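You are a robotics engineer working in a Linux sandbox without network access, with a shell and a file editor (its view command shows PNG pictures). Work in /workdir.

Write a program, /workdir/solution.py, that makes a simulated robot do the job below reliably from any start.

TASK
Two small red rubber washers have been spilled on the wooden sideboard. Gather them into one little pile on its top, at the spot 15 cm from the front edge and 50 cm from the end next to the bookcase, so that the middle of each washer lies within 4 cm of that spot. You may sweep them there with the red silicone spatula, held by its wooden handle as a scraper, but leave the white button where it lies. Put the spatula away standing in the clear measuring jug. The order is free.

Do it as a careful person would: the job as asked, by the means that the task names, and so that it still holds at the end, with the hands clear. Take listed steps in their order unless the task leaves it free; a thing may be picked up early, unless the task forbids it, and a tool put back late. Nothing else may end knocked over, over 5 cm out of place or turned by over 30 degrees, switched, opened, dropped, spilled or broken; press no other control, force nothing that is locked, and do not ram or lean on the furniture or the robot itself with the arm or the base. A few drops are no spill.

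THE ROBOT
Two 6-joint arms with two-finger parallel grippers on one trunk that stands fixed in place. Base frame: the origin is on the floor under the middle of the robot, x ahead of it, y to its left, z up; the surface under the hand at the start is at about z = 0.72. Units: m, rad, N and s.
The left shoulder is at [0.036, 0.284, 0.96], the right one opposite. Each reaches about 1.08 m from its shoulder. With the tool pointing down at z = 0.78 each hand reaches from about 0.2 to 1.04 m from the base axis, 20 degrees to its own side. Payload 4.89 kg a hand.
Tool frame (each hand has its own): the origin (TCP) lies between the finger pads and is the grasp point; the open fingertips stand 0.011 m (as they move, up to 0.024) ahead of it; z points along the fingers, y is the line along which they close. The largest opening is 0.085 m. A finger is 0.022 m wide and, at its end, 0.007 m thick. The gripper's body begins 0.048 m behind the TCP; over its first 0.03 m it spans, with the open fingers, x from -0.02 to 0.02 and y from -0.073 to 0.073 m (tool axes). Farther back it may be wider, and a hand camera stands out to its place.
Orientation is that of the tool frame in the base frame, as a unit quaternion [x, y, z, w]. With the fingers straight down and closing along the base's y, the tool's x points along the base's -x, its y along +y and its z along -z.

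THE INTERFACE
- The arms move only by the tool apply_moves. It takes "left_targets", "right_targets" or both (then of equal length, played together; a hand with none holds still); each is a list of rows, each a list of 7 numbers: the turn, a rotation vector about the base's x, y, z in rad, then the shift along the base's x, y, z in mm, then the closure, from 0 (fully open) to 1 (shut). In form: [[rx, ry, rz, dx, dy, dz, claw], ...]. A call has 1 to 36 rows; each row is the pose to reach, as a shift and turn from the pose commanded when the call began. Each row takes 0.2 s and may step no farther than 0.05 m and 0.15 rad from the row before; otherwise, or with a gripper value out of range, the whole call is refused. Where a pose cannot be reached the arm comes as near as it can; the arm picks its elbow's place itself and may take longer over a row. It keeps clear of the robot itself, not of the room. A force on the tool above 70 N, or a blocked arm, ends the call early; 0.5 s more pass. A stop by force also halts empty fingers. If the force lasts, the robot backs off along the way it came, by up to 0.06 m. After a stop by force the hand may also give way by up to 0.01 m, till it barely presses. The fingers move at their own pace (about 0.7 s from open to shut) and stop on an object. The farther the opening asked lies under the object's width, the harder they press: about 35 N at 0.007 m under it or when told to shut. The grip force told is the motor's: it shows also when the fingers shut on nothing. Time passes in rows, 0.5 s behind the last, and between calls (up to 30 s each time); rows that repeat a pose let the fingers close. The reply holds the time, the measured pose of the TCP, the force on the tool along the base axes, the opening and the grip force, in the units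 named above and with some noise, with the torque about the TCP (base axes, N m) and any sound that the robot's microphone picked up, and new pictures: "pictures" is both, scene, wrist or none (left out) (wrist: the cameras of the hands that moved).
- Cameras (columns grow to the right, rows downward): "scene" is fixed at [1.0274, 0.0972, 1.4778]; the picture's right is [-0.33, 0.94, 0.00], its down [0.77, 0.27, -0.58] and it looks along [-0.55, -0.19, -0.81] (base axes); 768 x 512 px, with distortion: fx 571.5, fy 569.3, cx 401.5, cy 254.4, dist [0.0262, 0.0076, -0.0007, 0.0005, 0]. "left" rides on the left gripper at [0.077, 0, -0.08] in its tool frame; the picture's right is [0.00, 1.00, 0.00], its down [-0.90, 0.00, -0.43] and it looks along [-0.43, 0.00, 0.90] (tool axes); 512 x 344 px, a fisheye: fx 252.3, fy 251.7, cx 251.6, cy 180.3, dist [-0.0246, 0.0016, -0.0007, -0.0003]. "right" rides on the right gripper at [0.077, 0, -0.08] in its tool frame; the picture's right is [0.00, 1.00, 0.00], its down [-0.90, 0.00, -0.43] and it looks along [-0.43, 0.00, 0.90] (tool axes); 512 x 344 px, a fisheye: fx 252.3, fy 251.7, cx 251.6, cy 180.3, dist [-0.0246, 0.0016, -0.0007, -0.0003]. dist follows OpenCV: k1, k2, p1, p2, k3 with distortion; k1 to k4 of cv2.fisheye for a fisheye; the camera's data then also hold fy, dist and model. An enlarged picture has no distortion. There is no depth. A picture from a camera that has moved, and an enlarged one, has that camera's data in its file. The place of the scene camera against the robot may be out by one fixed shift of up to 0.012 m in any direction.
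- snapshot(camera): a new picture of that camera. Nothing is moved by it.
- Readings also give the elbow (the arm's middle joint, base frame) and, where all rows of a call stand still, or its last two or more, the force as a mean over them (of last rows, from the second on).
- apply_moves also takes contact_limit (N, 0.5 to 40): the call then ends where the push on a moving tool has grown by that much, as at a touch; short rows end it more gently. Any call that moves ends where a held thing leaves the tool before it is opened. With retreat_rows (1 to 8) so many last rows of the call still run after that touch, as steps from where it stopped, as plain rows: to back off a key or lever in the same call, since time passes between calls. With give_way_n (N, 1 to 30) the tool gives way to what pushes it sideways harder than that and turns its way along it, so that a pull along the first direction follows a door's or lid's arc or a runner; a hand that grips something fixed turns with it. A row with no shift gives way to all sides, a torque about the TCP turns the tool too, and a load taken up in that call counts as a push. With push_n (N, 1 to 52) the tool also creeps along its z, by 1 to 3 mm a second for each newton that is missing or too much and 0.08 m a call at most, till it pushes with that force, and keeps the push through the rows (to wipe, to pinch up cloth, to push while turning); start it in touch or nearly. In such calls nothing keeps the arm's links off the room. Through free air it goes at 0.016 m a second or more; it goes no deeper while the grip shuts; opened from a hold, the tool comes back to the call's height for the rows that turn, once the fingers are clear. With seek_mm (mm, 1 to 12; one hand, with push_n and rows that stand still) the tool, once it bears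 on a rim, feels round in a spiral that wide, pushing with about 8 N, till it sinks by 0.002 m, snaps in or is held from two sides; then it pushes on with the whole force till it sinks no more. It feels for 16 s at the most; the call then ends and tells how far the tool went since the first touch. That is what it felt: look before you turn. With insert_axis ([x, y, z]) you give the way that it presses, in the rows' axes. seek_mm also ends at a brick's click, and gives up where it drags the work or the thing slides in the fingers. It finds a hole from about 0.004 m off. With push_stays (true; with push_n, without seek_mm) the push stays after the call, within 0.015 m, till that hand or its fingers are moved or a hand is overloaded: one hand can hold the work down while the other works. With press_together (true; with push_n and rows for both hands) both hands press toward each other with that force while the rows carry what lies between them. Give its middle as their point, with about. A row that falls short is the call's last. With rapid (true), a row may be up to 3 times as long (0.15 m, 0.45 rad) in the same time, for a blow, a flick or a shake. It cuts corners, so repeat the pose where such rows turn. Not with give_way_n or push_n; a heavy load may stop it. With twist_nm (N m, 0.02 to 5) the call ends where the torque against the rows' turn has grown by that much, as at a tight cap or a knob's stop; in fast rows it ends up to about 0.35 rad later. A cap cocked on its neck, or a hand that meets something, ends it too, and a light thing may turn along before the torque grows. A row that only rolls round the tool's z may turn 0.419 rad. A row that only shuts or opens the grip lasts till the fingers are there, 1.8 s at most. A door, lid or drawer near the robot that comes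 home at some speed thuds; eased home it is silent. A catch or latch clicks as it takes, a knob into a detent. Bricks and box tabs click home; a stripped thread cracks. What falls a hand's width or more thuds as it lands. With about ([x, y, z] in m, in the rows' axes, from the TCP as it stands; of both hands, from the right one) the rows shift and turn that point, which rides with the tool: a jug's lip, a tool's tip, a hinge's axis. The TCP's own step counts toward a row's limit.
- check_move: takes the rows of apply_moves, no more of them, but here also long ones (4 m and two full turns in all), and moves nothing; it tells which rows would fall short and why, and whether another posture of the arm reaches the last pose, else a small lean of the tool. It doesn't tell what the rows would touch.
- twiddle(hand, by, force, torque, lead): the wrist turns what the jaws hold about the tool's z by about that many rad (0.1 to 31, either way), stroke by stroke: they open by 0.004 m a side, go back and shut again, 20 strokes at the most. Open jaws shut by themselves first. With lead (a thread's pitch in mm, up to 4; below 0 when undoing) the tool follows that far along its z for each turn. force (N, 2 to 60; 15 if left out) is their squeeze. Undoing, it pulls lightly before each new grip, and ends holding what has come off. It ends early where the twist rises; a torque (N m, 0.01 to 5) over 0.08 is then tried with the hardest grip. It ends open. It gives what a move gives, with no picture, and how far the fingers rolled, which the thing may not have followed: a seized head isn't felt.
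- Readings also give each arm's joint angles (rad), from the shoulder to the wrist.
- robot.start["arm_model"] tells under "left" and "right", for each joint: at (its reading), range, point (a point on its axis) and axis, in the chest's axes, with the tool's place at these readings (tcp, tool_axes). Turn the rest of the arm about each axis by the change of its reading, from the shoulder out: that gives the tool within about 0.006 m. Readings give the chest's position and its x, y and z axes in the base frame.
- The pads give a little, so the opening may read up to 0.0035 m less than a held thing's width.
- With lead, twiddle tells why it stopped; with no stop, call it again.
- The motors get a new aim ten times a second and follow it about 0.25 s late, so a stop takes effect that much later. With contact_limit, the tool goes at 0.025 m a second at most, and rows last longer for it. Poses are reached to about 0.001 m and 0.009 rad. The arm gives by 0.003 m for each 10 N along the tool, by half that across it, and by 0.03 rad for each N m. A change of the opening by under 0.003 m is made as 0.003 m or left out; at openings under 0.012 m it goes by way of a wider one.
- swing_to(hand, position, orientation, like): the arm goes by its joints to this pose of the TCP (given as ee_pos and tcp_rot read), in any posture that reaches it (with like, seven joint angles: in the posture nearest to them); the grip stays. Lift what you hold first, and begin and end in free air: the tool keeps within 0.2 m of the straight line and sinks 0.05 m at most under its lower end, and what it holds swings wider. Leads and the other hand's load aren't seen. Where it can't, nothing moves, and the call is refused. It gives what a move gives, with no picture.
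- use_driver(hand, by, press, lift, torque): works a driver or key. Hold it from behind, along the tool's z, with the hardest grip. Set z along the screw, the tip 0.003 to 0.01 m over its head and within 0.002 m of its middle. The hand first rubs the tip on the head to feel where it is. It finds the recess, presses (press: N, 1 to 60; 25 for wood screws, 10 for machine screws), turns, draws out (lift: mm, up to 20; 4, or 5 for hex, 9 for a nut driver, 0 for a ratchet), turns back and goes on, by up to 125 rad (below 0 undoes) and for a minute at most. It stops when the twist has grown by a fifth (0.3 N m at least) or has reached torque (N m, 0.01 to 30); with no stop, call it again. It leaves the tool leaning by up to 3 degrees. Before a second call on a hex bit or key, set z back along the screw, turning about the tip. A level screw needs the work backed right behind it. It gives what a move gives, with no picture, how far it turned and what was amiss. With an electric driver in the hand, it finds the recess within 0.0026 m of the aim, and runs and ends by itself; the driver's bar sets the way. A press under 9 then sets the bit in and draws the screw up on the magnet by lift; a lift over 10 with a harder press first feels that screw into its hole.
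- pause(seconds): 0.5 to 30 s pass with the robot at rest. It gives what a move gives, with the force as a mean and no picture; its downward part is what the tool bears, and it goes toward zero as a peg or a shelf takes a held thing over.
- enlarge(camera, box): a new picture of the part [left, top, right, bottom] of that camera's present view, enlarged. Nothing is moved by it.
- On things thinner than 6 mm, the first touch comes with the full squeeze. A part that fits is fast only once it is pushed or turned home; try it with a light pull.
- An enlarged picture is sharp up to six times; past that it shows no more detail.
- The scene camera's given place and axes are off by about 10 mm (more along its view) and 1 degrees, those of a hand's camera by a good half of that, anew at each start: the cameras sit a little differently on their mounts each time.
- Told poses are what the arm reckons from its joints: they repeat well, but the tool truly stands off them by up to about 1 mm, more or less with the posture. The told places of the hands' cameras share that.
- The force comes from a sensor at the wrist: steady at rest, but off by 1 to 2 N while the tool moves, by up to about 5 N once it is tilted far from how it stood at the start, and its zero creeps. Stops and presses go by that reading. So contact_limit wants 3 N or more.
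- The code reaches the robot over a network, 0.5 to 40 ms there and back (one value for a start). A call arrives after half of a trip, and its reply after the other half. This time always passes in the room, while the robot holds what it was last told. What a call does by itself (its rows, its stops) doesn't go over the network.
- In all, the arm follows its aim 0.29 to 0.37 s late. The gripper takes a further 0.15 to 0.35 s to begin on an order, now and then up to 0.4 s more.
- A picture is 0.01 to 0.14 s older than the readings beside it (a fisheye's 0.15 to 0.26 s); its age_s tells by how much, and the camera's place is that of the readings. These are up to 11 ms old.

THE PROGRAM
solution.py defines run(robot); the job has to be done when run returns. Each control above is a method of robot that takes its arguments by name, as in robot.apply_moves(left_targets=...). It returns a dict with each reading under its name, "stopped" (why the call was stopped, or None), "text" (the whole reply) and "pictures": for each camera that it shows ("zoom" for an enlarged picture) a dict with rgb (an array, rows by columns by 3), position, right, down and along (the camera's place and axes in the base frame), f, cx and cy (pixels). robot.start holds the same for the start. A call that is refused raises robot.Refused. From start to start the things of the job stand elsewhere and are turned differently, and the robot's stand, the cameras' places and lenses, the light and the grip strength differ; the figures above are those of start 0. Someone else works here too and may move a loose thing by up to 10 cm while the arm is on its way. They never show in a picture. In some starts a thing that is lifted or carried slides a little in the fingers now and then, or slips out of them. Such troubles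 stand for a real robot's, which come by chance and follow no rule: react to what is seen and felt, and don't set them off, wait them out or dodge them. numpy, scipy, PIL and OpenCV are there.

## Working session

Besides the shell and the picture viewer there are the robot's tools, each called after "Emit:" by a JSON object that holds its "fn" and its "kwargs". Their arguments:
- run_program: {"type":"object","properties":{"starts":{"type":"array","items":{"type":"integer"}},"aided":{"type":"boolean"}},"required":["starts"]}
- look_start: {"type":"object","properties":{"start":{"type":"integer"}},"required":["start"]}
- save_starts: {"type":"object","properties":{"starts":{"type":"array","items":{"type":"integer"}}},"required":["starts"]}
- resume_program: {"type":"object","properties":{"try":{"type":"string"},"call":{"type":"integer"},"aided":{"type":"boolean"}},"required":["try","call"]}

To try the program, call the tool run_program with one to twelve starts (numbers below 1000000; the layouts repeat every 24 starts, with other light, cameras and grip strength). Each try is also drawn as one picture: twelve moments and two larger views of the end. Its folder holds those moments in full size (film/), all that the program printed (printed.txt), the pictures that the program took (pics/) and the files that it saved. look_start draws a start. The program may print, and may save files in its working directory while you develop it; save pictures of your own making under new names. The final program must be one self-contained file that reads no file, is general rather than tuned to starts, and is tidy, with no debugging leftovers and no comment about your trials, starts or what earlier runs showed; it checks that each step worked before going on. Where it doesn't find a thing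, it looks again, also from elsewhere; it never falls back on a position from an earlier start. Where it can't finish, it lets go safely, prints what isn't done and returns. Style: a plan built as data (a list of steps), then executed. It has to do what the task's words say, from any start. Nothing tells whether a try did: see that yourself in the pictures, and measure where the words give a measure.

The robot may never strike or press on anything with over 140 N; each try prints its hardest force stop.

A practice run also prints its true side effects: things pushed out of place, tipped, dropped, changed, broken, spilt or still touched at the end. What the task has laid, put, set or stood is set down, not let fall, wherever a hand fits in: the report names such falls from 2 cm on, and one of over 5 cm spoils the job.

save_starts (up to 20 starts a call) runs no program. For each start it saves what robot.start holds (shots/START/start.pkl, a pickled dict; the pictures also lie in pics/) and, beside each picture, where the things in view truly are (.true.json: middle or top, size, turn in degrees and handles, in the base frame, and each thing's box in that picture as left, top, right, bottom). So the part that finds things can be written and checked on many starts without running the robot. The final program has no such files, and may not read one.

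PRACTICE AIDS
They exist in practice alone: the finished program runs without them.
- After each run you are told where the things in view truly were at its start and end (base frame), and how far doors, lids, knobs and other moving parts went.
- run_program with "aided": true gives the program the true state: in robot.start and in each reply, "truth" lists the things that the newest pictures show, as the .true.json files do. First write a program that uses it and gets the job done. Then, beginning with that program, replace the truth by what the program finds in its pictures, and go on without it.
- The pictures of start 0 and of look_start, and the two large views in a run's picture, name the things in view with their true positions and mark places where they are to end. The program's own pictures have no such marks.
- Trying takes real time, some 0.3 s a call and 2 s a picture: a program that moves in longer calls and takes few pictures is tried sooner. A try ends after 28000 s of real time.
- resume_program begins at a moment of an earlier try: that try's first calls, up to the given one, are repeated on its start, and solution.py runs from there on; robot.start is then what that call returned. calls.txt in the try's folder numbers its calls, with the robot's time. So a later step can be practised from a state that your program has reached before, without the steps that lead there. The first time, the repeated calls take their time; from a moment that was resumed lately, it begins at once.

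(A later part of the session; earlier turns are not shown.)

View /tmp/a.png

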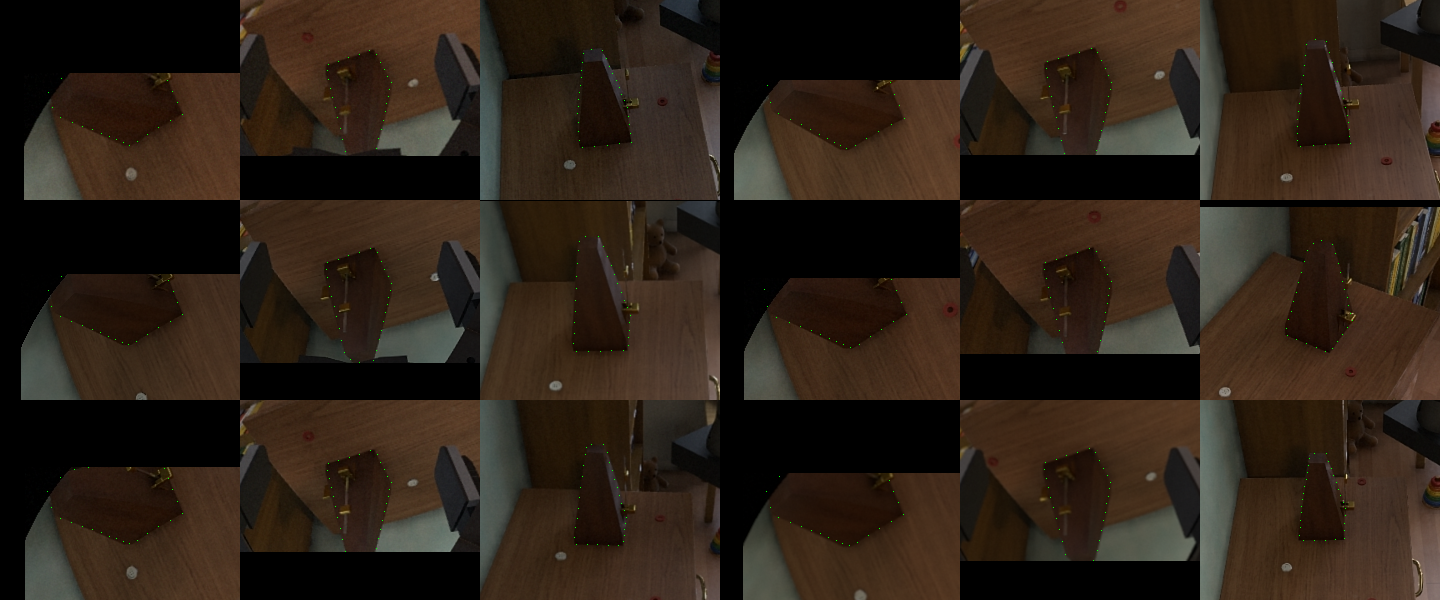

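```bash
cd /workdir && wc -l src/* && cat dev/build.sh && cat src/p1_geometry* src/p2_vision*
```

```text
  290 src/p1_geometry.py
  494 src/p2_vision.py
  262 src/p3_motion.py
  184 src/p4_looking.py
  176 src/p5_spatula.py
  179 src/p6_sweep.py
  120 src/p7_plan.py
 1705 total
cd /workdir; cat src/p*.py > solution.py; [ "$1" = final ] || cat dev/rec.py >> solution.py; python3 -c "exec(open('/workdir/solution.py').read())"
"""Sweep two washers into a pile on the sideboard and stand the spatula in the measuring jug.

The hand cameras survey the top and are calibrated on what lies there. The spatula is laid with
its handle over the front edge, taken by the left hand, and used in short guarded pushes with a
look after each. Then it is leaned into the jug. Units are m, rad and N. Places on the sideboard
are (u, v, h): from the end by the bookcase, from the front edge, and above the top.
"""
import contextlib
import functools
import itertools
from collections import Counter, namedtuple

import cv2
import numpy as np
from scipy import ndimage
from scipy.optimize import least_squares
from scipy.sparse.csgraph import dijkstra
from scipy.spatial.distance import cdist
from scipy.spatial.transform import Rotation

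UP = np.array([0.0, 0.0, 1.0])
HANDS = ('left', 'right')
CAMERAS = ('scene', *HANDS)

# The task and the room.
TOP_Z = 0.72
SPOT = (0.50, 0.15)
SPOT_RADIUS = 0.04
BOOKCASE_SIDE, BOOKCASE_FRONT = -0.07, 0.14
MOVED_AT_MOST = 0.13

# Shapes of the things. The spatula's frame has its origin at the middle of the blade's tip,
# x out of the blade's face and z from the handle toward the tip.
WASHER_RADIUS, WASHER_HEIGHT = 0.012, 0.004
SPATULA_LENGTH, SPATULA_THICKNESS = 0.266, 0.013
BLADE_LENGTH, BLADE_MIDDLE, BLADE_HALF_WIDTH, HANDLE_HALF_WIDTH = 0.104, 0.049, 0.027, 0.0085
JUG_HEIGHT, JUG_RIM_RADIUS, JUG_FOOT_RADIUS, JUG_FLOOR, JUG_WATER = 0.145, 0.0585, 0.045, 0.004, 0.054
METRONOME_HEIGHT, METRONOME_HALF_FOOT, METRONOME_HALF_TOP = 0.21, 0.0565, 0.018

# The middle of the finger pads in the tool frame, with the fingers nearly shut.
PAD_MIDDLE = np.array([0.0, 0.0, 0.005])
FULL_OPENING, HANDLE_OPENING = 0.085, 0.046


class Setback(Exception):
    """A step did not work; the plan is taken up again from what is seen."""


# ---------------------------------------------------------------------------- geometry

def unit(vector):
    vector = np.asarray(vector, float)
    return vector / np.linalg.norm(vector, axis=-1, keepdims=True)


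def heading(angle):
    """The level unit vector(s) at this angle from the base's x."""
    angle = np.asarray(angle, float)
    return np.stack([np.cos(angle), np.sin(angle), np.zeros_like(angle)], -1)


def azimuth(vector):
    return np.arctan2(vector[..., 1], vector[..., 0])


def level(vector):
    return np.asarray(vector, float) * [1, 1, 0]


def gap(a, b):
    """Distance between places as seen from above."""
    return np.linalg.norm(level(np.subtract(a, b)), axis=-1)


def pose_of(origin, x, z):
    """4x4 pose(s) with this origin and z, whose x is as near to the given one as it can be."""
    origin, x, z = np.broadcast_arrays(origin, x, unit(z))
    y = unit(np.cross(z, x))
    pose = np.zeros(z.shape[:-1] + (4, 4))
    pose[..., :3, :] = np.stack([np.cross(y, z), y, z, origin], -1)
    pose[..., 3, 3] = 1
    return pose


def shifted(pose, shift):
    return pose_of(pose[..., :3, 3] + shift, pose[..., :3, 0], pose[..., :3, 2])


def carry(pose, points):
    """Points given in the pose's frame, in the frame that the pose is given in."""
    return points @ np.swapaxes(pose[..., :3, :3], -1, -2) + pose[..., None, :3, 3]


def turned(pose, angle):
    """The pose(s) turned about the vertical through their origin."""
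    turn = pose_of(np.zeros(3), heading(angle), UP)[..., :3, :3] @ pose[..., :3, :3]
    return pose_of(pose[..., :3, 3], turn[..., 0], turn[..., 2])


def turn_between(a, b):
    trace = np.sum(a[..., :3, :3] * b[..., :3, :3], axis=(-1, -2))
    return np.arccos(np.clip((trace - 1) / 2, -1, 1))


def effort(a, b):
    """How far apart two poses are, with a radian counted as 0.12 m."""
    return np.linalg.norm(a[..., :3, 3] - b[..., :3, 3], axis=-1) + 0.12 * turn_between(a, b)


def grid(*axes):
    """All combinations of the axes' values, one flat array for each axis."""
    return [values.ravel() for values in np.meshgrid(*axes, indexing='ij')]


def box_distance(points, low, high):
    """Distance from an axis-parallel box; below zero inside it."""
    out = np.maximum(np.subtract(low, points), np.subtract(points, high))
    return np.linalg.norm(np.maximum(out, 0), axis=-1) + np.minimum(out.max(-1), 0)


def column_distance(points, foot, radii, heights):
    """Distance from an upright round body with these radii at these two heights above its foot."""
    height = points[..., 2] - foot[2]
    aside = gap(points, foot) - np.interp(height, heights, radii)
    beyond = np.maximum(heights[0] - height, height - heights[1])
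    return np.hypot(np.maximum(aside, 0), np.maximum(beyond, 0)) + np.minimum(np.maximum(aside, beyond), 0)


def cheapest_path(costs, is_free, likeness, patience=150):
    """The nodes after the first on a cheap way to the last one that has only free legs, or None.

    Legs are checked only when they are needed, and a blocked one makes those like it dearer.
    """
    is_free, costs = functools.cache(is_free), costs.copy()
    for _ in range(patience):
        totals, before = dijkstra(costs, indices=0, return_predecessors=True)
        if np.isinf(totals[-1]):
            break
        path = [len(costs) - 1]
        while path[0] != 0:
            path.insert(0, before[path[0]])
        blocked = next((leg for leg in zip(path, path[1:]) if not is_free(*leg)), None)
        if blocked is None:
            return path[1:]
        costs += 0.2 * np.outer(*likeness[list(blocked)])
        costs[blocked] = np.inf
    return None


class Sideboard:
    """The top's frame: its front corner by the bookcase, and its depth."""

    def __init__(self, corner, backward, depth):
        self.corner, self.depth = np.asarray(corner, float), depth
        self.axes = np.array([np.cross(UP, backward), backward, UP])
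        self.along, self.backward = self.axes[:2]

    def at(self, u, v, h=0.0):
        return self.corner + np.stack(np.broadcast_arrays(u, v, h), -1) @ self.axes

    def local(self, points):
        return (np.asarray(points) - self.corner) @ self.axes.T

    def inset(self, points):
        """How far inside the top's edges the points lie."""
        u, v, _ = np.moveaxis(self.local(points), -1, 0)
        return np.minimum(u, np.minimum(v, self.depth - v))


# ---------------------------------------------------------------------------- the robot's body

def fingertip(opening):
    """How far ahead of the TCP the fingertips stand at this opening."""
    return 0.0245 - 0.0135 * min(abs(opening) / FULL_OPENING, 1) ** 2.7


def gripper_balls(opening):
    """Balls (x, y, z, radius) in the tool frame that fill the gripper, its camera and the wrist."""
    half = opening / 2
    finger = [(half + 0.004, fingertip(opening) - 0.012, 0.012), (half + 0.005, -0.006, 0.012),
              (half + 0.014, -0.026, 0.017), (0.6 * half + 0.034, -0.046, 0.018),
              (0.25 * half + 0.040, -0.068, 0.020)]
    balls = [(0, side * y, z, radius) for y, z, radius in finger for side in (-1, 1)]
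    balls += [(0, 0, -0.075, 0.032), (0, 0, -0.110, 0.040), (0, 0, -0.155, 0.042),
              (0, 0, -0.200, 0.044), (0, 0, -0.245, 0.050), (0, 0, -0.270, 0.046),
              (0.052, 0, -0.110, 0.016), (0.084, 0, -0.094, 0.026)]
    return np.array(balls)


def spatula_balls():
    """Balls (x, y, z, radius) in the spatula's frame that fill it."""
    blade = [(0, y, -s, 0.007) for s in (0.009, 0.032, 0.055, 0.078) for y in (-0.021, 0, 0.021)]
    handle = [(0, 0, -s, 0.009) for s in np.linspace(0.1, SPATULA_LENGTH - 0.009, 9)]
    return np.array(blade + handle)


def placed(pose, balls):
    """Balls given in the pose's frame, in the frame that the pose is given in."""
    centres = carry(pose, balls[:, :3])
    return np.concatenate([centres, np.broadcast_to(balls[:, 3:], centres.shape[:-1] + (1,))], -1)


class Arm:
    """One arm's geometry, in the posture with the elbow up and the wrist behind the tool."""

    UPPER, FORE, OFFSET, WRIST, HAND = 0.425, 0.392, 0.134, 0.100, 0.242
    REACH, ROLL = (0.16, 0.808), 2.99
    BEAM = ((-0.10, -0.56, 0.745), (0.165, 0.56, 0.80))

    def __init__(self, name, start):
        self.base = np.add(start['chest position'], start['arm_model'][name]['point'][0])
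        self.offset = -self.OFFSET if name == 'left' else self.OFFSET

    def _axes(self, position, z):
        """The wrist's crossing point, the shoulder's axis and the middle wrist joint's axis."""
        cross = position - self.HAND * z
        radius = np.maximum(gap(cross, self.base), self.OFFSET)
        outward = heading(azimuth(cross - self.base) - np.arcsin(self.offset / radius))
        shoulder_axis = np.cross(UP, outward)
        return cross, shoulder_axis, unit(np.cross(z, shoulder_axis))

    def roll(self, pose):
        """The last joint's angle: zero with the camera toward the wrist."""
        z, x = pose[..., :3, 2], -pose[..., :3, 0]
        axis = self._axes(pose[..., :3, 3], z)[2]
        return np.arctan2(np.sum(np.cross(axis, x) * z, -1), np.sum(axis * x, -1))

    def _chain(self, pose):
        cross, shoulder_axis, axis = self._axes(pose[..., :3, 3], pose[..., :3, 2])
        middle = cross - self.WRIST * axis
        return middle, middle - self.offset * shoulder_axis, shoulder_axis

    def reaches(self, pose, slack=0.0):
        _, wrist, shoulder_axis = self._chain(pose)
        span = np.linalg.norm(wrist - self.base, axis=-1)
        ahead = np.sum(np.cross(wrist - self.base, shoulder_axis) * UP, -1)
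        sideways = np.abs(np.sum(pose[..., :3, 2] * shoulder_axis, -1))
        return ((span > self.REACH[0]) & (span < self.REACH[1] + slack) & (ahead > 0.1)
                & (np.abs(self.roll(pose)) < self.ROLL + 8 * slack) & (sideways < 0.9 + slack))

    def balls(self, pose, opening):
        """Balls that fill the gripper and, after those, the arm from the wrist to the shoulder."""
        middle, wrist, shoulder_axis = self._chain(pose)
        span = np.linalg.norm(wrist - self.base, axis=-1, keepdims=True)
        toward = (wrist - self.base) / span
        along = np.minimum((self.UPPER ** 2 - self.FORE ** 2 + span ** 2) / (2 * span), self.UPPER)
        rise = np.sqrt(np.maximum(self.UPPER ** 2 - along ** 2, 0))
        elbow = self.base + along * toward + rise * np.cross(toward, shoulder_axis)
        aside = self.offset * shoulder_axis
        links = [(middle, 0.062), ((middle + wrist) / 2, 0.045), (wrist, 0.060)]
        links += [(wrist + part * (elbow - wrist), 0.05) for part in np.linspace(0.17, 0.83, 5)]
        links += [(elbow, 0.075)]
        links += [(elbow + aside + part * (self.base - elbow), 0.07) for part in np.linspace(0, 1, 6)]
        arm = np.stack([np.concatenate([centre, np.full_like(span, radius)], -1)
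                        for centre, radius in links], -2)
        return np.concatenate([placed(pose, gripper_balls(opening)), arm], -2)

    def turning(self, start, end):
        """The turn between poses, or that of the last joint where it has to go the long way round."""
        return np.maximum(turn_between(start, end), np.abs(self.roll(end) - self.roll(start)) - 0.5)

    def toil(self, start, end):
        """The length of the way between poses, with its turning counted by the time that it takes."""
        return np.linalg.norm(end[..., :3, 3] - start[..., :3, 3], axis=-1) + 0.3 * self.turning(start, end)

    def between(self, start, end, parts, pivot):
        """Poses on a way that keeps the last joint in range. The pivot, a pose in the tool frame, goes straight."""
        def blend(first, last):
            return first + np.multiply.outer(parts, last - first)

        ends = np.stack(np.broadcast_arrays(start, end))
        x, _, z, position = np.moveaxis(blend(*(ends @ pivot))[..., :3, :], -1, 0)
        roll = blend(*np.unwrap([self.roll(ends), self.roll(ends @ pivot)], axis=0)[1])[..., None]
        axis = self._axes(position, unit(z))[2]
        rolled = -axis * np.cos(roll) - np.cross(unit(z), axis) * np.sin(roll)
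        wide = self.turning(start, end) > 0.33
        return pose_of(position, np.where(wide[..., None], rolled, x), z) @ np.linalg.inv(pivot)

    def way(self, start, end, pivot, shift, turn):
        """That way after its start, in equal steps of at most this shift and turn."""
        poses = self.between(start, end, np.linspace(0, 1, 13), pivot)
        shifts = np.linalg.norm(np.diff(poses[:, :3, 3], axis=0), axis=1)
        count = np.ceil(max(12 * shifts.max() / shift, 12 * turn_between(poses[1:], poses[:-1]).max() / turn, 1))
        return self.between(start, end, np.arange(1, count + 1) / count, pivot)

    def parked(self):
        """High up in front of the shoulder, where the camera overlooks the room."""
        return pose_of(self.base + [0.35, self.offset, 0.42], [-1, 0, 0], -UP)


# ---------------------------------------------------------------------------- pictures

# Weights on the logarithms of red, green and blue; none but LIGHT depends on the brightness.
RED = np.array([1.0, -2.0, 1.0])
GREY = np.array([-1.0, 0.0, 1.0])
GREEN = np.array([-1.0, 1.0, 0.0])
LIGHT = np.full(3, 1 / 3)
WHITE = 0.5 * GREY + 0.5 * LIGHT


def mean_seen(values, axis=None, least=1):
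    """The mean of the values that were seen, with at least so many counted."""
    return np.nansum(values, axis) / np.maximum(np.isfinite(values).sum(axis), least)


def smooth(image, kernel):
    """The image averaged under a kernel; NaN where less than half of that was seen."""
    kernel = (kernel / kernel.sum()).astype(np.float32)
    seen = cv2.filter2D(np.isfinite(image).astype(np.float32), -1, kernel)
    total = cv2.filter2D(np.nan_to_num(image).astype(np.float32), -1, kernel)
    return np.where(seen > 0.5, total / np.maximum(seen, 0.5), np.nan)


def ring(inner, outer, cell):
    """A kernel that covers the cells between two radii."""
    span = np.arange(-int(outer / cell), int(outer / cell) + 1) * cell
    radius = np.hypot(span[:, None], span)
    return ((radius >= inner) & (radius <= outer)).astype(np.float32)


def peaks(image, floor, apart, most):
    """Indices of the highest local maxima above the floor."""
    image = np.nan_to_num(image, nan=-np.inf)
    found = np.argwhere((image == ndimage.maximum_filter(image, apart)) & (image > floor))
    return [tuple(index) for index in sorted(found, key=lambda i: -image[tuple(i)])[:most]]


def climb(score, start, steps, halvings):
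    """Pattern search for the parameters with the highest score; gives them and that score."""
    moves = np.array(sorted(itertools.product((-1, 0, 1), repeat=len(steps)), key=np.count_nonzero))
    best = np.asarray(start, float)
    for halving in range(halvings + 1):
        for _ in range(8):
< truncated lines 344-508 >
...ack(starts))], (0.002, 0.005), 3)
    backward = unit(board.backward - slope * board.along)
    rear = Sideboard(board.at(0, board.depth + offset - 0.5 * slope), backward, 0)
    depths = np.arange(0.36, 0.54, 0.0005)
    depth = depths[np.argmax(edge_strength(views, rear.at(u, -depths[:, None]), backward, 0.002))]
    ends = np.arange(-0.03, 0.03, 0.0005)
    lines = rear.at(ends[:, None], -np.linspace(0.02, depth - 0.02, 60))
    end = ends[np.argmax(edge_strength(views, lines, rear.along, 0.002))]
    return Sideboard(rear.at(end, -depth), backward, depth)


# ---------------------------------------------------------------------------- finding the things

def find_discs(view, board, weights, border=0.0):
    """Washer-sized round things that stand out from the top in this colour, clearest first."""
    cell = 0.002
    cells = top_cells(board, cell, WASHER_HEIGHT / 2, border + 0.02)
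    image = view.sample(cells) @ weights
    response = smooth(image, ring(0.005, 0.011, cell)) - smooth(image, ring(0.014, 0.019, cell))
    circle = heading(np.linspace(0, 2 * np.pi, 24, endpoint=False))
    found = []
    for index in peaks(response, 0.15, 9, 12):
        def score(shifts, centre=cells[index]):
            middles = centre + np.pad(shifts, ((0, 0), (0, 1)))
            rims = middles[:, None] + WASHER_RADIUS * circle
            return mean_seen(np.clip(view.contrast(rims, weights, 2.0), 0, 0.8), -1, 20)

        place = cells[index] + np.append(climb(score, (0, 0), (0.001, 0.001), 3)[0], 0)
        inner, outer = (view.sample(place + radius * circle) @ weights for radius in (0.0085, 0.017))
        if (np.isfinite(inner).all() and np.isfinite(outer).mean() > 0.7
                and board.inset(place) > -border and view.grain(place) < 0.005):
            clearness = np.percentile(inner, 15) - np.nanpercentile(outer, 75)
            if clearness > 0.15:
                found.append((clearness, place))
    return [place for _, place in sorted(found, key=lambda item: -item[0])]


def find_blade(view, board, border=0.0):
    """The middle of the blade where it lies on the top, or None."""
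    cell = 0.002
    cells = top_cells(board, cell, SPATULA_THICKNESS / 2, border + 0.03)
    red = (view.sample(cells) - wood_colour(view, board)) @ RED
    solid = cv2.morphologyEx((red > 0.35).astype(np.uint8), cv2.MORPH_OPEN,
                             ring(0, 0.016, cell).astype(np.uint8))
    labels, count = ndimage.label(solid)
    blobs = [labels == label for label in range(1, count + 1)]
    blobs = [blob for blob in blobs
             if 0.002 < blob.sum() * cell ** 2 < 0.009 and np.median(red[blob]) > 0.55]
    return cells[max(blobs, key=lambda blob: red[blob].mean())].mean(0) if blobs else None


def spatula_outline():
    """The outline in the spatula's frame, and for each of its points whether it is the blade's."""
    corners = np.array([(0, 0), (0.014, 0.0013), (0.0245, 0.0045), (0.027, 0.009), (0.027, 0.077),
                        (0.013, 0.102), (0.0075, 0.105), (0.009, 0.258), (0.005, 0.265), (0, 0.266)])
    run = np.append(0, np.cumsum(np.linalg.norm(np.diff(corners, axis=0), axis=1)))
    stations = np.arange(0.002, run[-1], 0.004)
    y, s = (np.interp(stations, run, column) for column in corners.T)
    y, s = np.append(y, -y[::-1]), np.append(s, s[::-1])
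    return np.column_stack([0 * y, y, -s]), s < BLADE_LENGTH


def spatula_match(views, poses, width, handle=True):
    """How well the spatula's outline at these poses fits the pictures, from 0 to 1."""
    outline, blade = spatula_outline()
    weights = np.where(blade[:, None], RED / 0.7, (LIGHT - 0.3 * RED) / 0.4)
    used = blade | handle
    fits = np.stack([np.clip(view.contrast(carry(poses, outline), weights, width), -0.2, 1)[..., used]
                     for view in views])
    return mean_seen(fits, (0, -1), 0.7 * used.sum())


def lying(middle, angle):
    """Pose(s) of the spatula flat on the top with its blade's middle here, pointing this way."""
    tip = level(middle + BLADE_MIDDLE * heading(angle)) + (TOP_Z + SPATULA_THICKNESS / 2) * UP
    return pose_of(tip, UP, heading(angle))


def find_spatula(views, board, last=None):
    """The spatula's pose where it lies on the top, or None; its last pose is tried too."""
    middles = [find_blade(view, board) for view in views]
    if last is not None:
        middles.append(last[:3, 3] - BLADE_MIDDLE * last[:3, 2])
    found = []
    for middle in middles:
        if middle is None or any(gap(middle, seen) < 0.01 for _, _, seen in found):
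            continue
        angles = np.radians(np.arange(0, 360, 2.0))
        best = np.append(middle[:2], angles[np.argmax(spatula_match(views, lying(middle, angles), 6))])
        for width, step in ((5, 0.004), (2, 0.001)):
            best, match = climb(lambda trials: spatula_match(views, lying(trials, trials[:, 2]), width),
                                best, (step, step, 8 * step), 2)
        found.append((match, lying(best, best[2]), middle))
    match, pose, _ = max(found, key=lambda item: item[0], default=(0, None, None))
    return pose if match > 0.35 else None


def hold_of(angle, length, aside=0.0):
    """Pose(s) of the spatula in the tool frame, pinched so far from its tip and swung by this angle."""
    angle, length, aside = np.broadcast_arrays(angle, length, aside)
    axis = np.stack([np.sin(angle), aside / length, np.cos(angle)], -1)
    face = np.stack([np.cos(angle), 0 * angle, -np.sin(angle)], -1)
    return pose_of(PAD_MIDDLE + length[..., None] * axis, face, axis)


def held_length(hold):
    return np.linalg.norm(hold[:3, 3] - PAD_MIDDLE)


def find_hold(view, tool, length):
    """The held spatula's pose in the tool frame, from the blade's outline, or None.

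    The picture tells little about the length, which is kept unless another one fits clearly better.
    """
    def score(trials, width=2):
        match = spatula_match([view], tool @ hold_of(*trials.T), width, handle=False)
        return match - 8 * np.abs(trials[:, 1] - length)

    starts = np.column_stack(grid(np.radians(np.arange(-45, 90, 1.5)), length, np.arange(-2, 3) * 0.005))
    start = starts[np.argmax(score(starts, 6))]
    best, match = climb(score, start, (0.01, 0.008, 0.002), 4)
    if abs(best[1] - length) < 0.007:
        best = climb(score, start, (0.01, 0, 0.002), 4)[0]
    return hold_of(*best) if match > 0.25 else None


def silhouette(view, corners):
    """Points all round the outline that a convex body with these corners shows to the camera."""
    facing = pose_of(view.position, view.picture['right'], corners.mean(0) - view.position)
    seen = carry(np.linalg.inv(facing), corners)
    hull = cv2.convexHull((seen[:, :2] / seen[:, 2:]).astype(np.float32), returnPoints=False).ravel()
    loop = corners[np.append(hull, hull[0])]
    run = np.append(0, np.cumsum(np.linalg.norm(np.diff(loop, axis=0), axis=1)))
    stations = np.linspace(0, run[-1], 90, endpoint=False)
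    return np.column_stack([np.interp(stations, run, column) for column in loop.T])


Solid = namedtuple('Solid', 'corners weights core light')
Solid.__doc__ = """A convex thing: its corners round its foot's middle, the colour in which it stands out
(scaled to about 1), (height, radius) of some discs inside it, and how much lighter than the wood it may be."""


def jug_corners(height):
    """Points round the jug's foot, and round its wall at this height."""
    circle = heading(np.linspace(0, 2 * np.pi, 36, endpoint=False))
    radius = np.interp(height, (0, JUG_HEIGHT), (JUG_FOOT_RADIUS, JUG_RIM_RADIUS))
    return np.vstack([JUG_FOOT_RADIUS * circle, radius * circle + height * UP])


def jug_solid():
    """The part with the water in it, which shows better than the clear wall above it."""
    return Solid(jug_corners(JUG_WATER), GREY / 0.25, ((0.02, 0.04), (0.05, 0.04), (0.10, 0.04)), (-0.05, 0.42))


def metronome_solid(board):
    square = np.array([(1, 1, 0), (1, -1, 0), (-1, -1, 0), (-1, 1, 0)]) @ board.axes
    corners = np.vstack([METRONOME_HALF_FOOT * square, METRONOME_HALF_TOP * square + METRONOME_HEIGHT * UP])
    return Solid(corners, -LIGHT / 0.5, ((0.01, 0.045), (0.07, 0.035), (0.14, 0.02)), (-np.inf, 0))


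def fit_solid(views, solid, foot, stages=((7, 0.008), (3, 0.002))):
    """The foot's place near this one where the outline fits best, and how well, from 0 to 1."""
    match = 0
    for width, step in stages:
        outlines = [silhouette(view, foot + solid.corners) for view in views]

        def score(shifts):
            shifts = np.pad(shifts, ((0, 0), (0, 1)))[:, None]
            fits = [np.clip(view.contrast(outline + shifts, solid.weights, width), -0.3, 1)
                    for view, outline in zip(views, outlines)]
            return mean_seen(np.stack(fits), (0, -1), 70)

        shift, match = climb(score, (0, 0), (step, step), 2)
        foot = foot + np.append(shift, 0)
    return foot, match


def shows_solid(views, solid, foot):
    """Whether the views take in most of the outline that the thing would have at this place."""
    return sum(np.isfinite(view.sample(silhouette(view, foot + solid.corners))[:, 0]).mean() for view in views) > 0.8


def find_solid(views, board, solid, near=None):
    """The best place for the thing on the top, or near this place, and how well it fits there."""
    def allowed(places):
        return (board.inset(places) > 0.03) & (near is None or gap(places, near) < MOVED_AT_MOST)

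    def light(foot):
        inside = foot + 0.02 * heading(np.linspace(0, 6, 12)) + 0.02 * UP
        return mean_seen(np.array([view.sample(inside) - wood for view, wood in zip(views, woods)]) @ LIGHT)

    cell, woods = 0.006, [wood_colour(view, board) for view in views]
    layers = [smooth(np.clip((view.sample(top_cells(board, cell, height)) - wood) @ solid.weights, -1, 2),
                     ring(0, radius, cell)) for view, wood in zip(views, woods) for height, radius in solid.core]
    cells = top_cells(board, cell)
    filled = allowed(cells) * mean_seen(np.sqrt(np.maximum(layers, 0)), 0, len(solid.core))
    fits = [fit_solid(views, solid, cells[index]) for index in peaks(filled, 0.3, 11, 6)]
    fits = [fit for fit in fits if allowed(fit[0]) and solid.light[0] < light(fit[0]) < solid.light[1]]
    return max(fits, key=lambda fit: fit[1], default=(None, 0))


def jug_handle_line(foot, angle):
    """Points down the middle of the jug's handle when it points this way."""
    radius = np.array([0.072, 0.085, 0.097, 0.100, 0.100, 0.100, 0.100])
    height = np.array([0.125, 0.125, 0.118, 0.100, 0.080, 0.062, 0.045])
    return foot + radius[:, None] * heading(angle)[..., None, :] + height[:, None] * UP


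def find_jug_handle(views, foot):
    """The way that the jug's handle points, or None where the pictures don't tell."""
    angles = np.radians(np.arange(0, 360, 3.0))
    lines, body, standing_out = jug_handle_line(foot, angles), jug_corners(JUG_HEIGHT) + foot, []
    for view in views:
        rim = view.project(silhouette(view, body))
        rim = cv2.convexHull(np.nan_to_num(rim).astype(np.float32))
        pixels = view.project(lines)
        free = [[cv2.pointPolygonTest(rim, tuple(p), True) < -2 for p in line] for line in pixels.tolist()]
        grey = np.where(free, view.colour_at(pixels) @ GREY, np.nan)
        beside = np.fmax(np.roll(grey, 4, 0), np.roll(grey, -4, 0))
        standing_out.append(np.clip(grey - beside, -0.05, 0.15))
    score = ndimage.uniform_filter1d(mean_seen(np.stack(standing_out), (0, -1), 10), 3, mode='wrap')
    best = np.argmax(score)
    others = score[np.cos(angles - angles[best]) < 0.9]
    return angles[best] if score[best] > max(0.025, 1.6 * others.max()) else None


def red_in_jug(view, board, foot):
    """How red the reddest part of the jug's inside looks, or NaN where the view doesn't show it."""
    radius, angle, height = grid((0, 0.012, 0.024), np.radians(np.arange(0, 360, 30)), (0.02, 0.05, 0.08))
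    inside = view.sample(foot + radius[:, None] * heading(angle) + height[:, None] * UP)
    red = (inside - wood_colour(view, board)) @ RED
    return np.nanpercentile(red, 85) if np.isfinite(red).mean() > 0.7 else np.nan


def cluster(sightings, radius):
    """Groups of (view, place) sightings that lie together, the largest group first."""
    groups = []
    for view, place in sorted(sightings, key=lambda item: item[0].grain(item[1])):
        for group in groups:
            if gap(group[0][1], place) < radius and all(view is not other for other, _ in group):
                group.append((view, place))
                break
        else:
            groups.append([(view, place)])
    return sorted(groups, key=len, reverse=True)


def calibrate(views, board, errors):
    """Work out the cameras' mounting errors from the washers, the button and the blade."""
    def marks(view):
        blade = find_blade(view, board, 0.02)
        return {'washer': find_discs(view, board, RED, 0.02), 'button': find_discs(view, board, WHITE),
                'blade': [] if blade is None else [blade]}

    seen = {view: marks(view) for view in views}
    near = [view for view in views if view.camera != 'scene']
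    tracks = []
    for kind in ('washer', 'button', 'blade'):
        groups = cluster([(view, place) for view in near for place in seen[view][kind]], 0.03)
        tracks += [(kind, group) for group in groups if len(group) > 2]
    if not tracks:
        raise Setback('too little was seen to calibrate the cameras')
    for view in set(views) - set(near):
        pairs = [(group, place, place - group[0][1]) for kind, group in tracks for place in seen[view][kind]
                 if gap(place, group[0][1]) < 0.08]
        agreeing = [[pair for pair in pairs if gap(pair[2], shift) < 0.022] for _, _, shift in pairs]
        for group, place, _ in max(agreeing, key=len, default=[]):
            group.append((view, place))
    sightings = [(index, view, view.project(place), 1.5 if kind == 'blade' else 0.4)
                 for index, (kind, group) in enumerate(tracks) for view, place in group]
    heights = [group[0][1][2] for _, group in tracks]
    spread = np.concatenate([np.repeat((0.015, 0.012) if camera == 'scene' else (0.008, 0.005), 3)
                             for camera in errors])

    def residuals(values):
        trial = dict(zip(errors, values[:len(spread)].reshape(-1, 6)))
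        places = np.column_stack([values[len(spread):].reshape(-1, 2), heights])
        misses = [(view.project(places[index], trial[view.camera]) - pixel) / noise
                  for index, view, pixel, noise in sightings]
        return np.concatenate(misses + [values[:len(spread)] / spread])

    values = np.concatenate(list(errors.values()) + [group[0][1][:2] for _, group in tracks])
    for loss in ('soft_l1', 'cauchy'):
        values = least_squares(residuals, values, loss=loss, f_scale=2.0, x_scale=0.01).x
    errors.update(zip(list(errors), values[:len(spread)].reshape(-1, 6)))
```

```bash
cd /workdir && sed -n 48,222p src/p2_vision.py
```

```text
                break
    return best, scores.max()


class View:
    """One picture in logarithmic colour, with the robot's own body blanked out."""

    def __init__(self, camera, picture, errors, body):
        self.camera, self.picture, self.errors = camera, picture, errors
        self.fisheye = picture.get('model') == 'fisheye'
        rgb = cv2.GaussianBlur(picture['rgb'].astype(np.float32), (0, 0), 0.6)
        self.colour = np.log(rgb + 5)
        self.colour[self._blanked(body)] = np.nan

    def _blanked(self, body):
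        mask = np.zeros(self.colour.shape[:2], np.uint8)
        sight = body[:, :3] - self.position
        distance = np.linalg.norm(sight, axis=1)
        ahead = (sight @ self.picture['along'] > 0.01) & (distance > body[:, 3] + 0.02)
        circle = heading(np.linspace(0, 2 * np.pi, 14, endpoint=False))
        for ball, direction in zip(body[ahead], unit(sight[ahead])):
            rim = carry(pose_of(ball[:3], self.picture['right'], direction), 1.2 * ball[3] * circle)
            pixels = self.project(rim)
            pixels = pixels[np.isfinite(pixels[:, 0])].astype(np.int32)
            if len(pixels) > 2:
                cv2.fillConvexPoly(mask, cv2.convexHull(pixels), 1)
        if self.fisheye:
            rows, columns = np.indices(mask.shape)
            off_centre = np.hypot(columns - self.picture['cx'], rows - self.picture['cy'])
            mask[off_centre > 0.99 * self.picture['f']] = 1
        return mask > 0

    def frame(self, error=None):
        """The camera's place and axes, corrected by its mounting error (a turn and a shift)."""
        error = self.errors[self.camera] if error is None else error
        axes = np.column_stack([self.picture[name] for name in ('right', 'down', 'along')])
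        return (self.picture['position'] + axes @ error[3:],
                axes @ Rotation.from_rotvec(error[:3]).as_matrix())

    @property
    def position(self):
        return self.frame()[0]

    def project(self, points, error=None):
        position, axes = self.frame(error)
        x, y, z = np.moveaxis((points - position) @ axes, -1, 0)
        k = self.picture['dist']
        if self.fisheye:
            radius = np.hypot(x, y) + 1e-12
            angle = np.arctan2(radius, z)
            scale = np.where(angle < 1.5, angle * np.polyval([*k[::-1], 1], angle ** 2) / radius, np.nan)
            a, b = x * scale, y * scale
        else:
            z = np.where(z > 0.4 * np.hypot(x, y), z, np.nan)
            x, y = x / z, y / z
            square = x * x + y * y
            scale = np.polyval([k[4], k[1], k[0], 1], square)
            a = x * scale + 2 * k[2] * x * y + k[3] * (square + 2 * x * x)
            b = y * scale + 2 * k[3] * x * y + k[2] * (square + 2 * y * y)
        return np.stack([self.picture['cx'] + self.picture['f'] * a,
                         self.picture['cy'] + self.picture['fy'] * b], -1)

    def colour_at(self, pixels):
        """The colour at these pixels; NaN where it is blanked or outside the picture."""
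        flat = np.nan_to_num(pixels, nan=-9).astype(np.float32).reshape(-1, pixels.shape[-2], 2)
        colour = cv2.remap(self.colour, flat, None, cv2.INTER_LINEAR, borderValue=(np.nan,) * 3)
        return colour.reshape(pixels.shape[:-1] + (3,))

    def sample(self, points):
        return self.colour_at(self.project(points))

    def grain(self, point):
        """About how much of the top one pixel covers at this point."""
        sight = self.position - point
        return np.linalg.norm(sight) ** 1.5 / np.sqrt(max(sight[2], 0.02)) / self.picture['f']

    def contrast(self, outline, weights, width):
        """Inside minus outside at each point of closed outline(s), within so many pixels of it."""
        pixels = self.project(outline)
        tangent = np.roll(pixels, -1, -2) - np.roll(pixels, 1, -2)
        normal = tangent[..., ::-1] * [1, -1] / (np.linalg.norm(tangent, axis=-1, keepdims=True) + 1e-9)
        middle = mean_seen(pixels, -2)[..., None, :]
        normal *= np.sign(np.nansum(normal * (pixels - middle), (-1, -2), keepdims=True))
        steps = [self.colour_at(pixels - offset * normal) - self.colour_at(pixels + offset * normal)
                 for offset in width * np.array([1 / 3, 2 / 3, 1])]
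        return np.sum(np.mean(steps, 0) * weights, -1)


def top_cells(board, cell, height=0.0, border=0.0):
    """A grid of points over the part of the top that the arms can reach."""
    return board.at(np.arange(-border, 1.25, cell)[:, None],
                    np.arange(-border, board.depth + border, cell), height)


def wood_colour(view, board):
    """The colour of the bare top in this view."""
    colour = view.sample(top_cells(board, 0.01)).reshape(-1, 3)
    brown = colour[colour @ GREEN < -0.2]
    return np.median(brown, 0) if len(brown) else np.full(3, np.nan)


# ---------------------------------------------------------------------------- finding the sideboard

def rough_sideboard(views):
    """The top's bearing and back edge, from where brown wood meets the pale wall."""
    angles, distances = np.radians(np.arange(-80, 81.0)), np.arange(0.5, 1.4, 0.008)
    across, votes = np.arange(-1.3, 1.3, 0.02), np.zeros((len(angles), len(distances)))
    for row, backward in zip(votes, heading(angles)):
        cells = Sideboard([0, 0, TOP_Z], backward, 0).at(across, distances[:, None])
        for view in views:
            green = view.sample(cells) @ GREEN
            meets = (green[:-4] < -0.22) & (green[4:] > -0.1)
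            row[2:-2] += meets.sum(1)
    votes = ndimage.uniform_filter(votes, 3)
    best = np.unravel_index(np.argmax(votes), votes.shape)
    if votes[best] < 15:
        raise Setback('the sideboard was not found')
    backward, depth = heading(angles[best[0]]), 0.45
    return Sideboard(TOP_Z * UP + (distances[best[1]] - depth) * backward, backward, depth)


def edge_strength(views, lines, normal, width):
    """For each line of points, how clearly the colour steps across it in all the views."""
    total = 0
    for view in views:
        step = view.sample(lines + width * normal) - view.sample(lines - width * normal)
        near = np.array([view.grain(point) < 0.004 for point in lines[len(lines) // 2]])
        step = np.clip(step, -0.25, 0.25) * near[:, None]
        total = total + np.sqrt(np.linalg.norm(np.nansum(step, -2), axis=-1) / step.shape[-2])
    return total


def find_end(views, board):
    """The board with its corner moved to the end on the robot's right, by the bookcase.

    That is the one edge that runs across the whole depth of the top in every view.
    """
    offsets = np.arange(-0.7, 0.5, 0.001)
    lines = board.at(offsets[:, None], np.linspace(0.03, board.depth - 0.03, 50))
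    strength = 0
    for view in views:
        step = view.sample(lines + 0.004 * board.along) - view.sample(lines - 0.004 * board.along)
        size = ndimage.maximum_filter1d(np.nan_to_num(np.linalg.norm(step, axis=-1)), 9, 0)
        throughout = np.percentile(size, 25, 1)
        throughout = np.clip(throughout - ndimage.median_filter(throughout, 81), 0, 0.2)
        strength = strength + ndimage.gaussian_filter1d(throughout, 12 if view.fisheye else 25)
    if strength.max() < 0.08:
        raise Setback('the end of the sideboard was not found')
    return Sideboard(board.at(offsets[np.argmax(strength)], 0), board.backward, board.depth)


def fit_edges(views, board):
    """The board turned to its back edge, and moved to its front edge and its end."""
    u = np.linspace(0.05, 1.0, 120)

    def back(trials):
        lines = board.at(u, board.depth + trials[:, :1] + trials[:, 1:] * (u - 0.5))
        return sum(edge_strength(views, lines, board.backward, width) for width in (0.002, 0.006))

    starts = np.column_stack(grid(np.arange(-0.04, 0.04, 0.004), np.arange(-0.06, 0.06, 0.01)))
    (offset, slope), _ = climb(back, starts[np.argmax(back(starts))], (0.002, 0.005), 3)
    backward = unit(board.backward - slope * board.along)
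    rear = Sideboard(board.at(0, board.depth + offset - 0.5 * slope), backward, 0)
    depths = np.arange(0.36, 0.54, 0.0005)
    depth = depths[np.argmax(edge_strength(views, rear.at(u, -depths[:, None]), backward, 0.002))]
    ends = np.arange(-0.03, 0.03, 0.0005)
    lines = rear.at(ends[:, None], -np.linspace(0.02, depth - 0.02, 60))
    end = ends[np.argmax(edge_strength(views, lines, rear.along, 0.002))]
    return Sideboard(rear.at(end, -depth), backward, depth)


# ---------------------------------------------------------------------------- finding the things

def find_discs(view, board, weights, border=0.0):
    """Washer-sized round things that stand out from the top in this colour, clearest first."""
```

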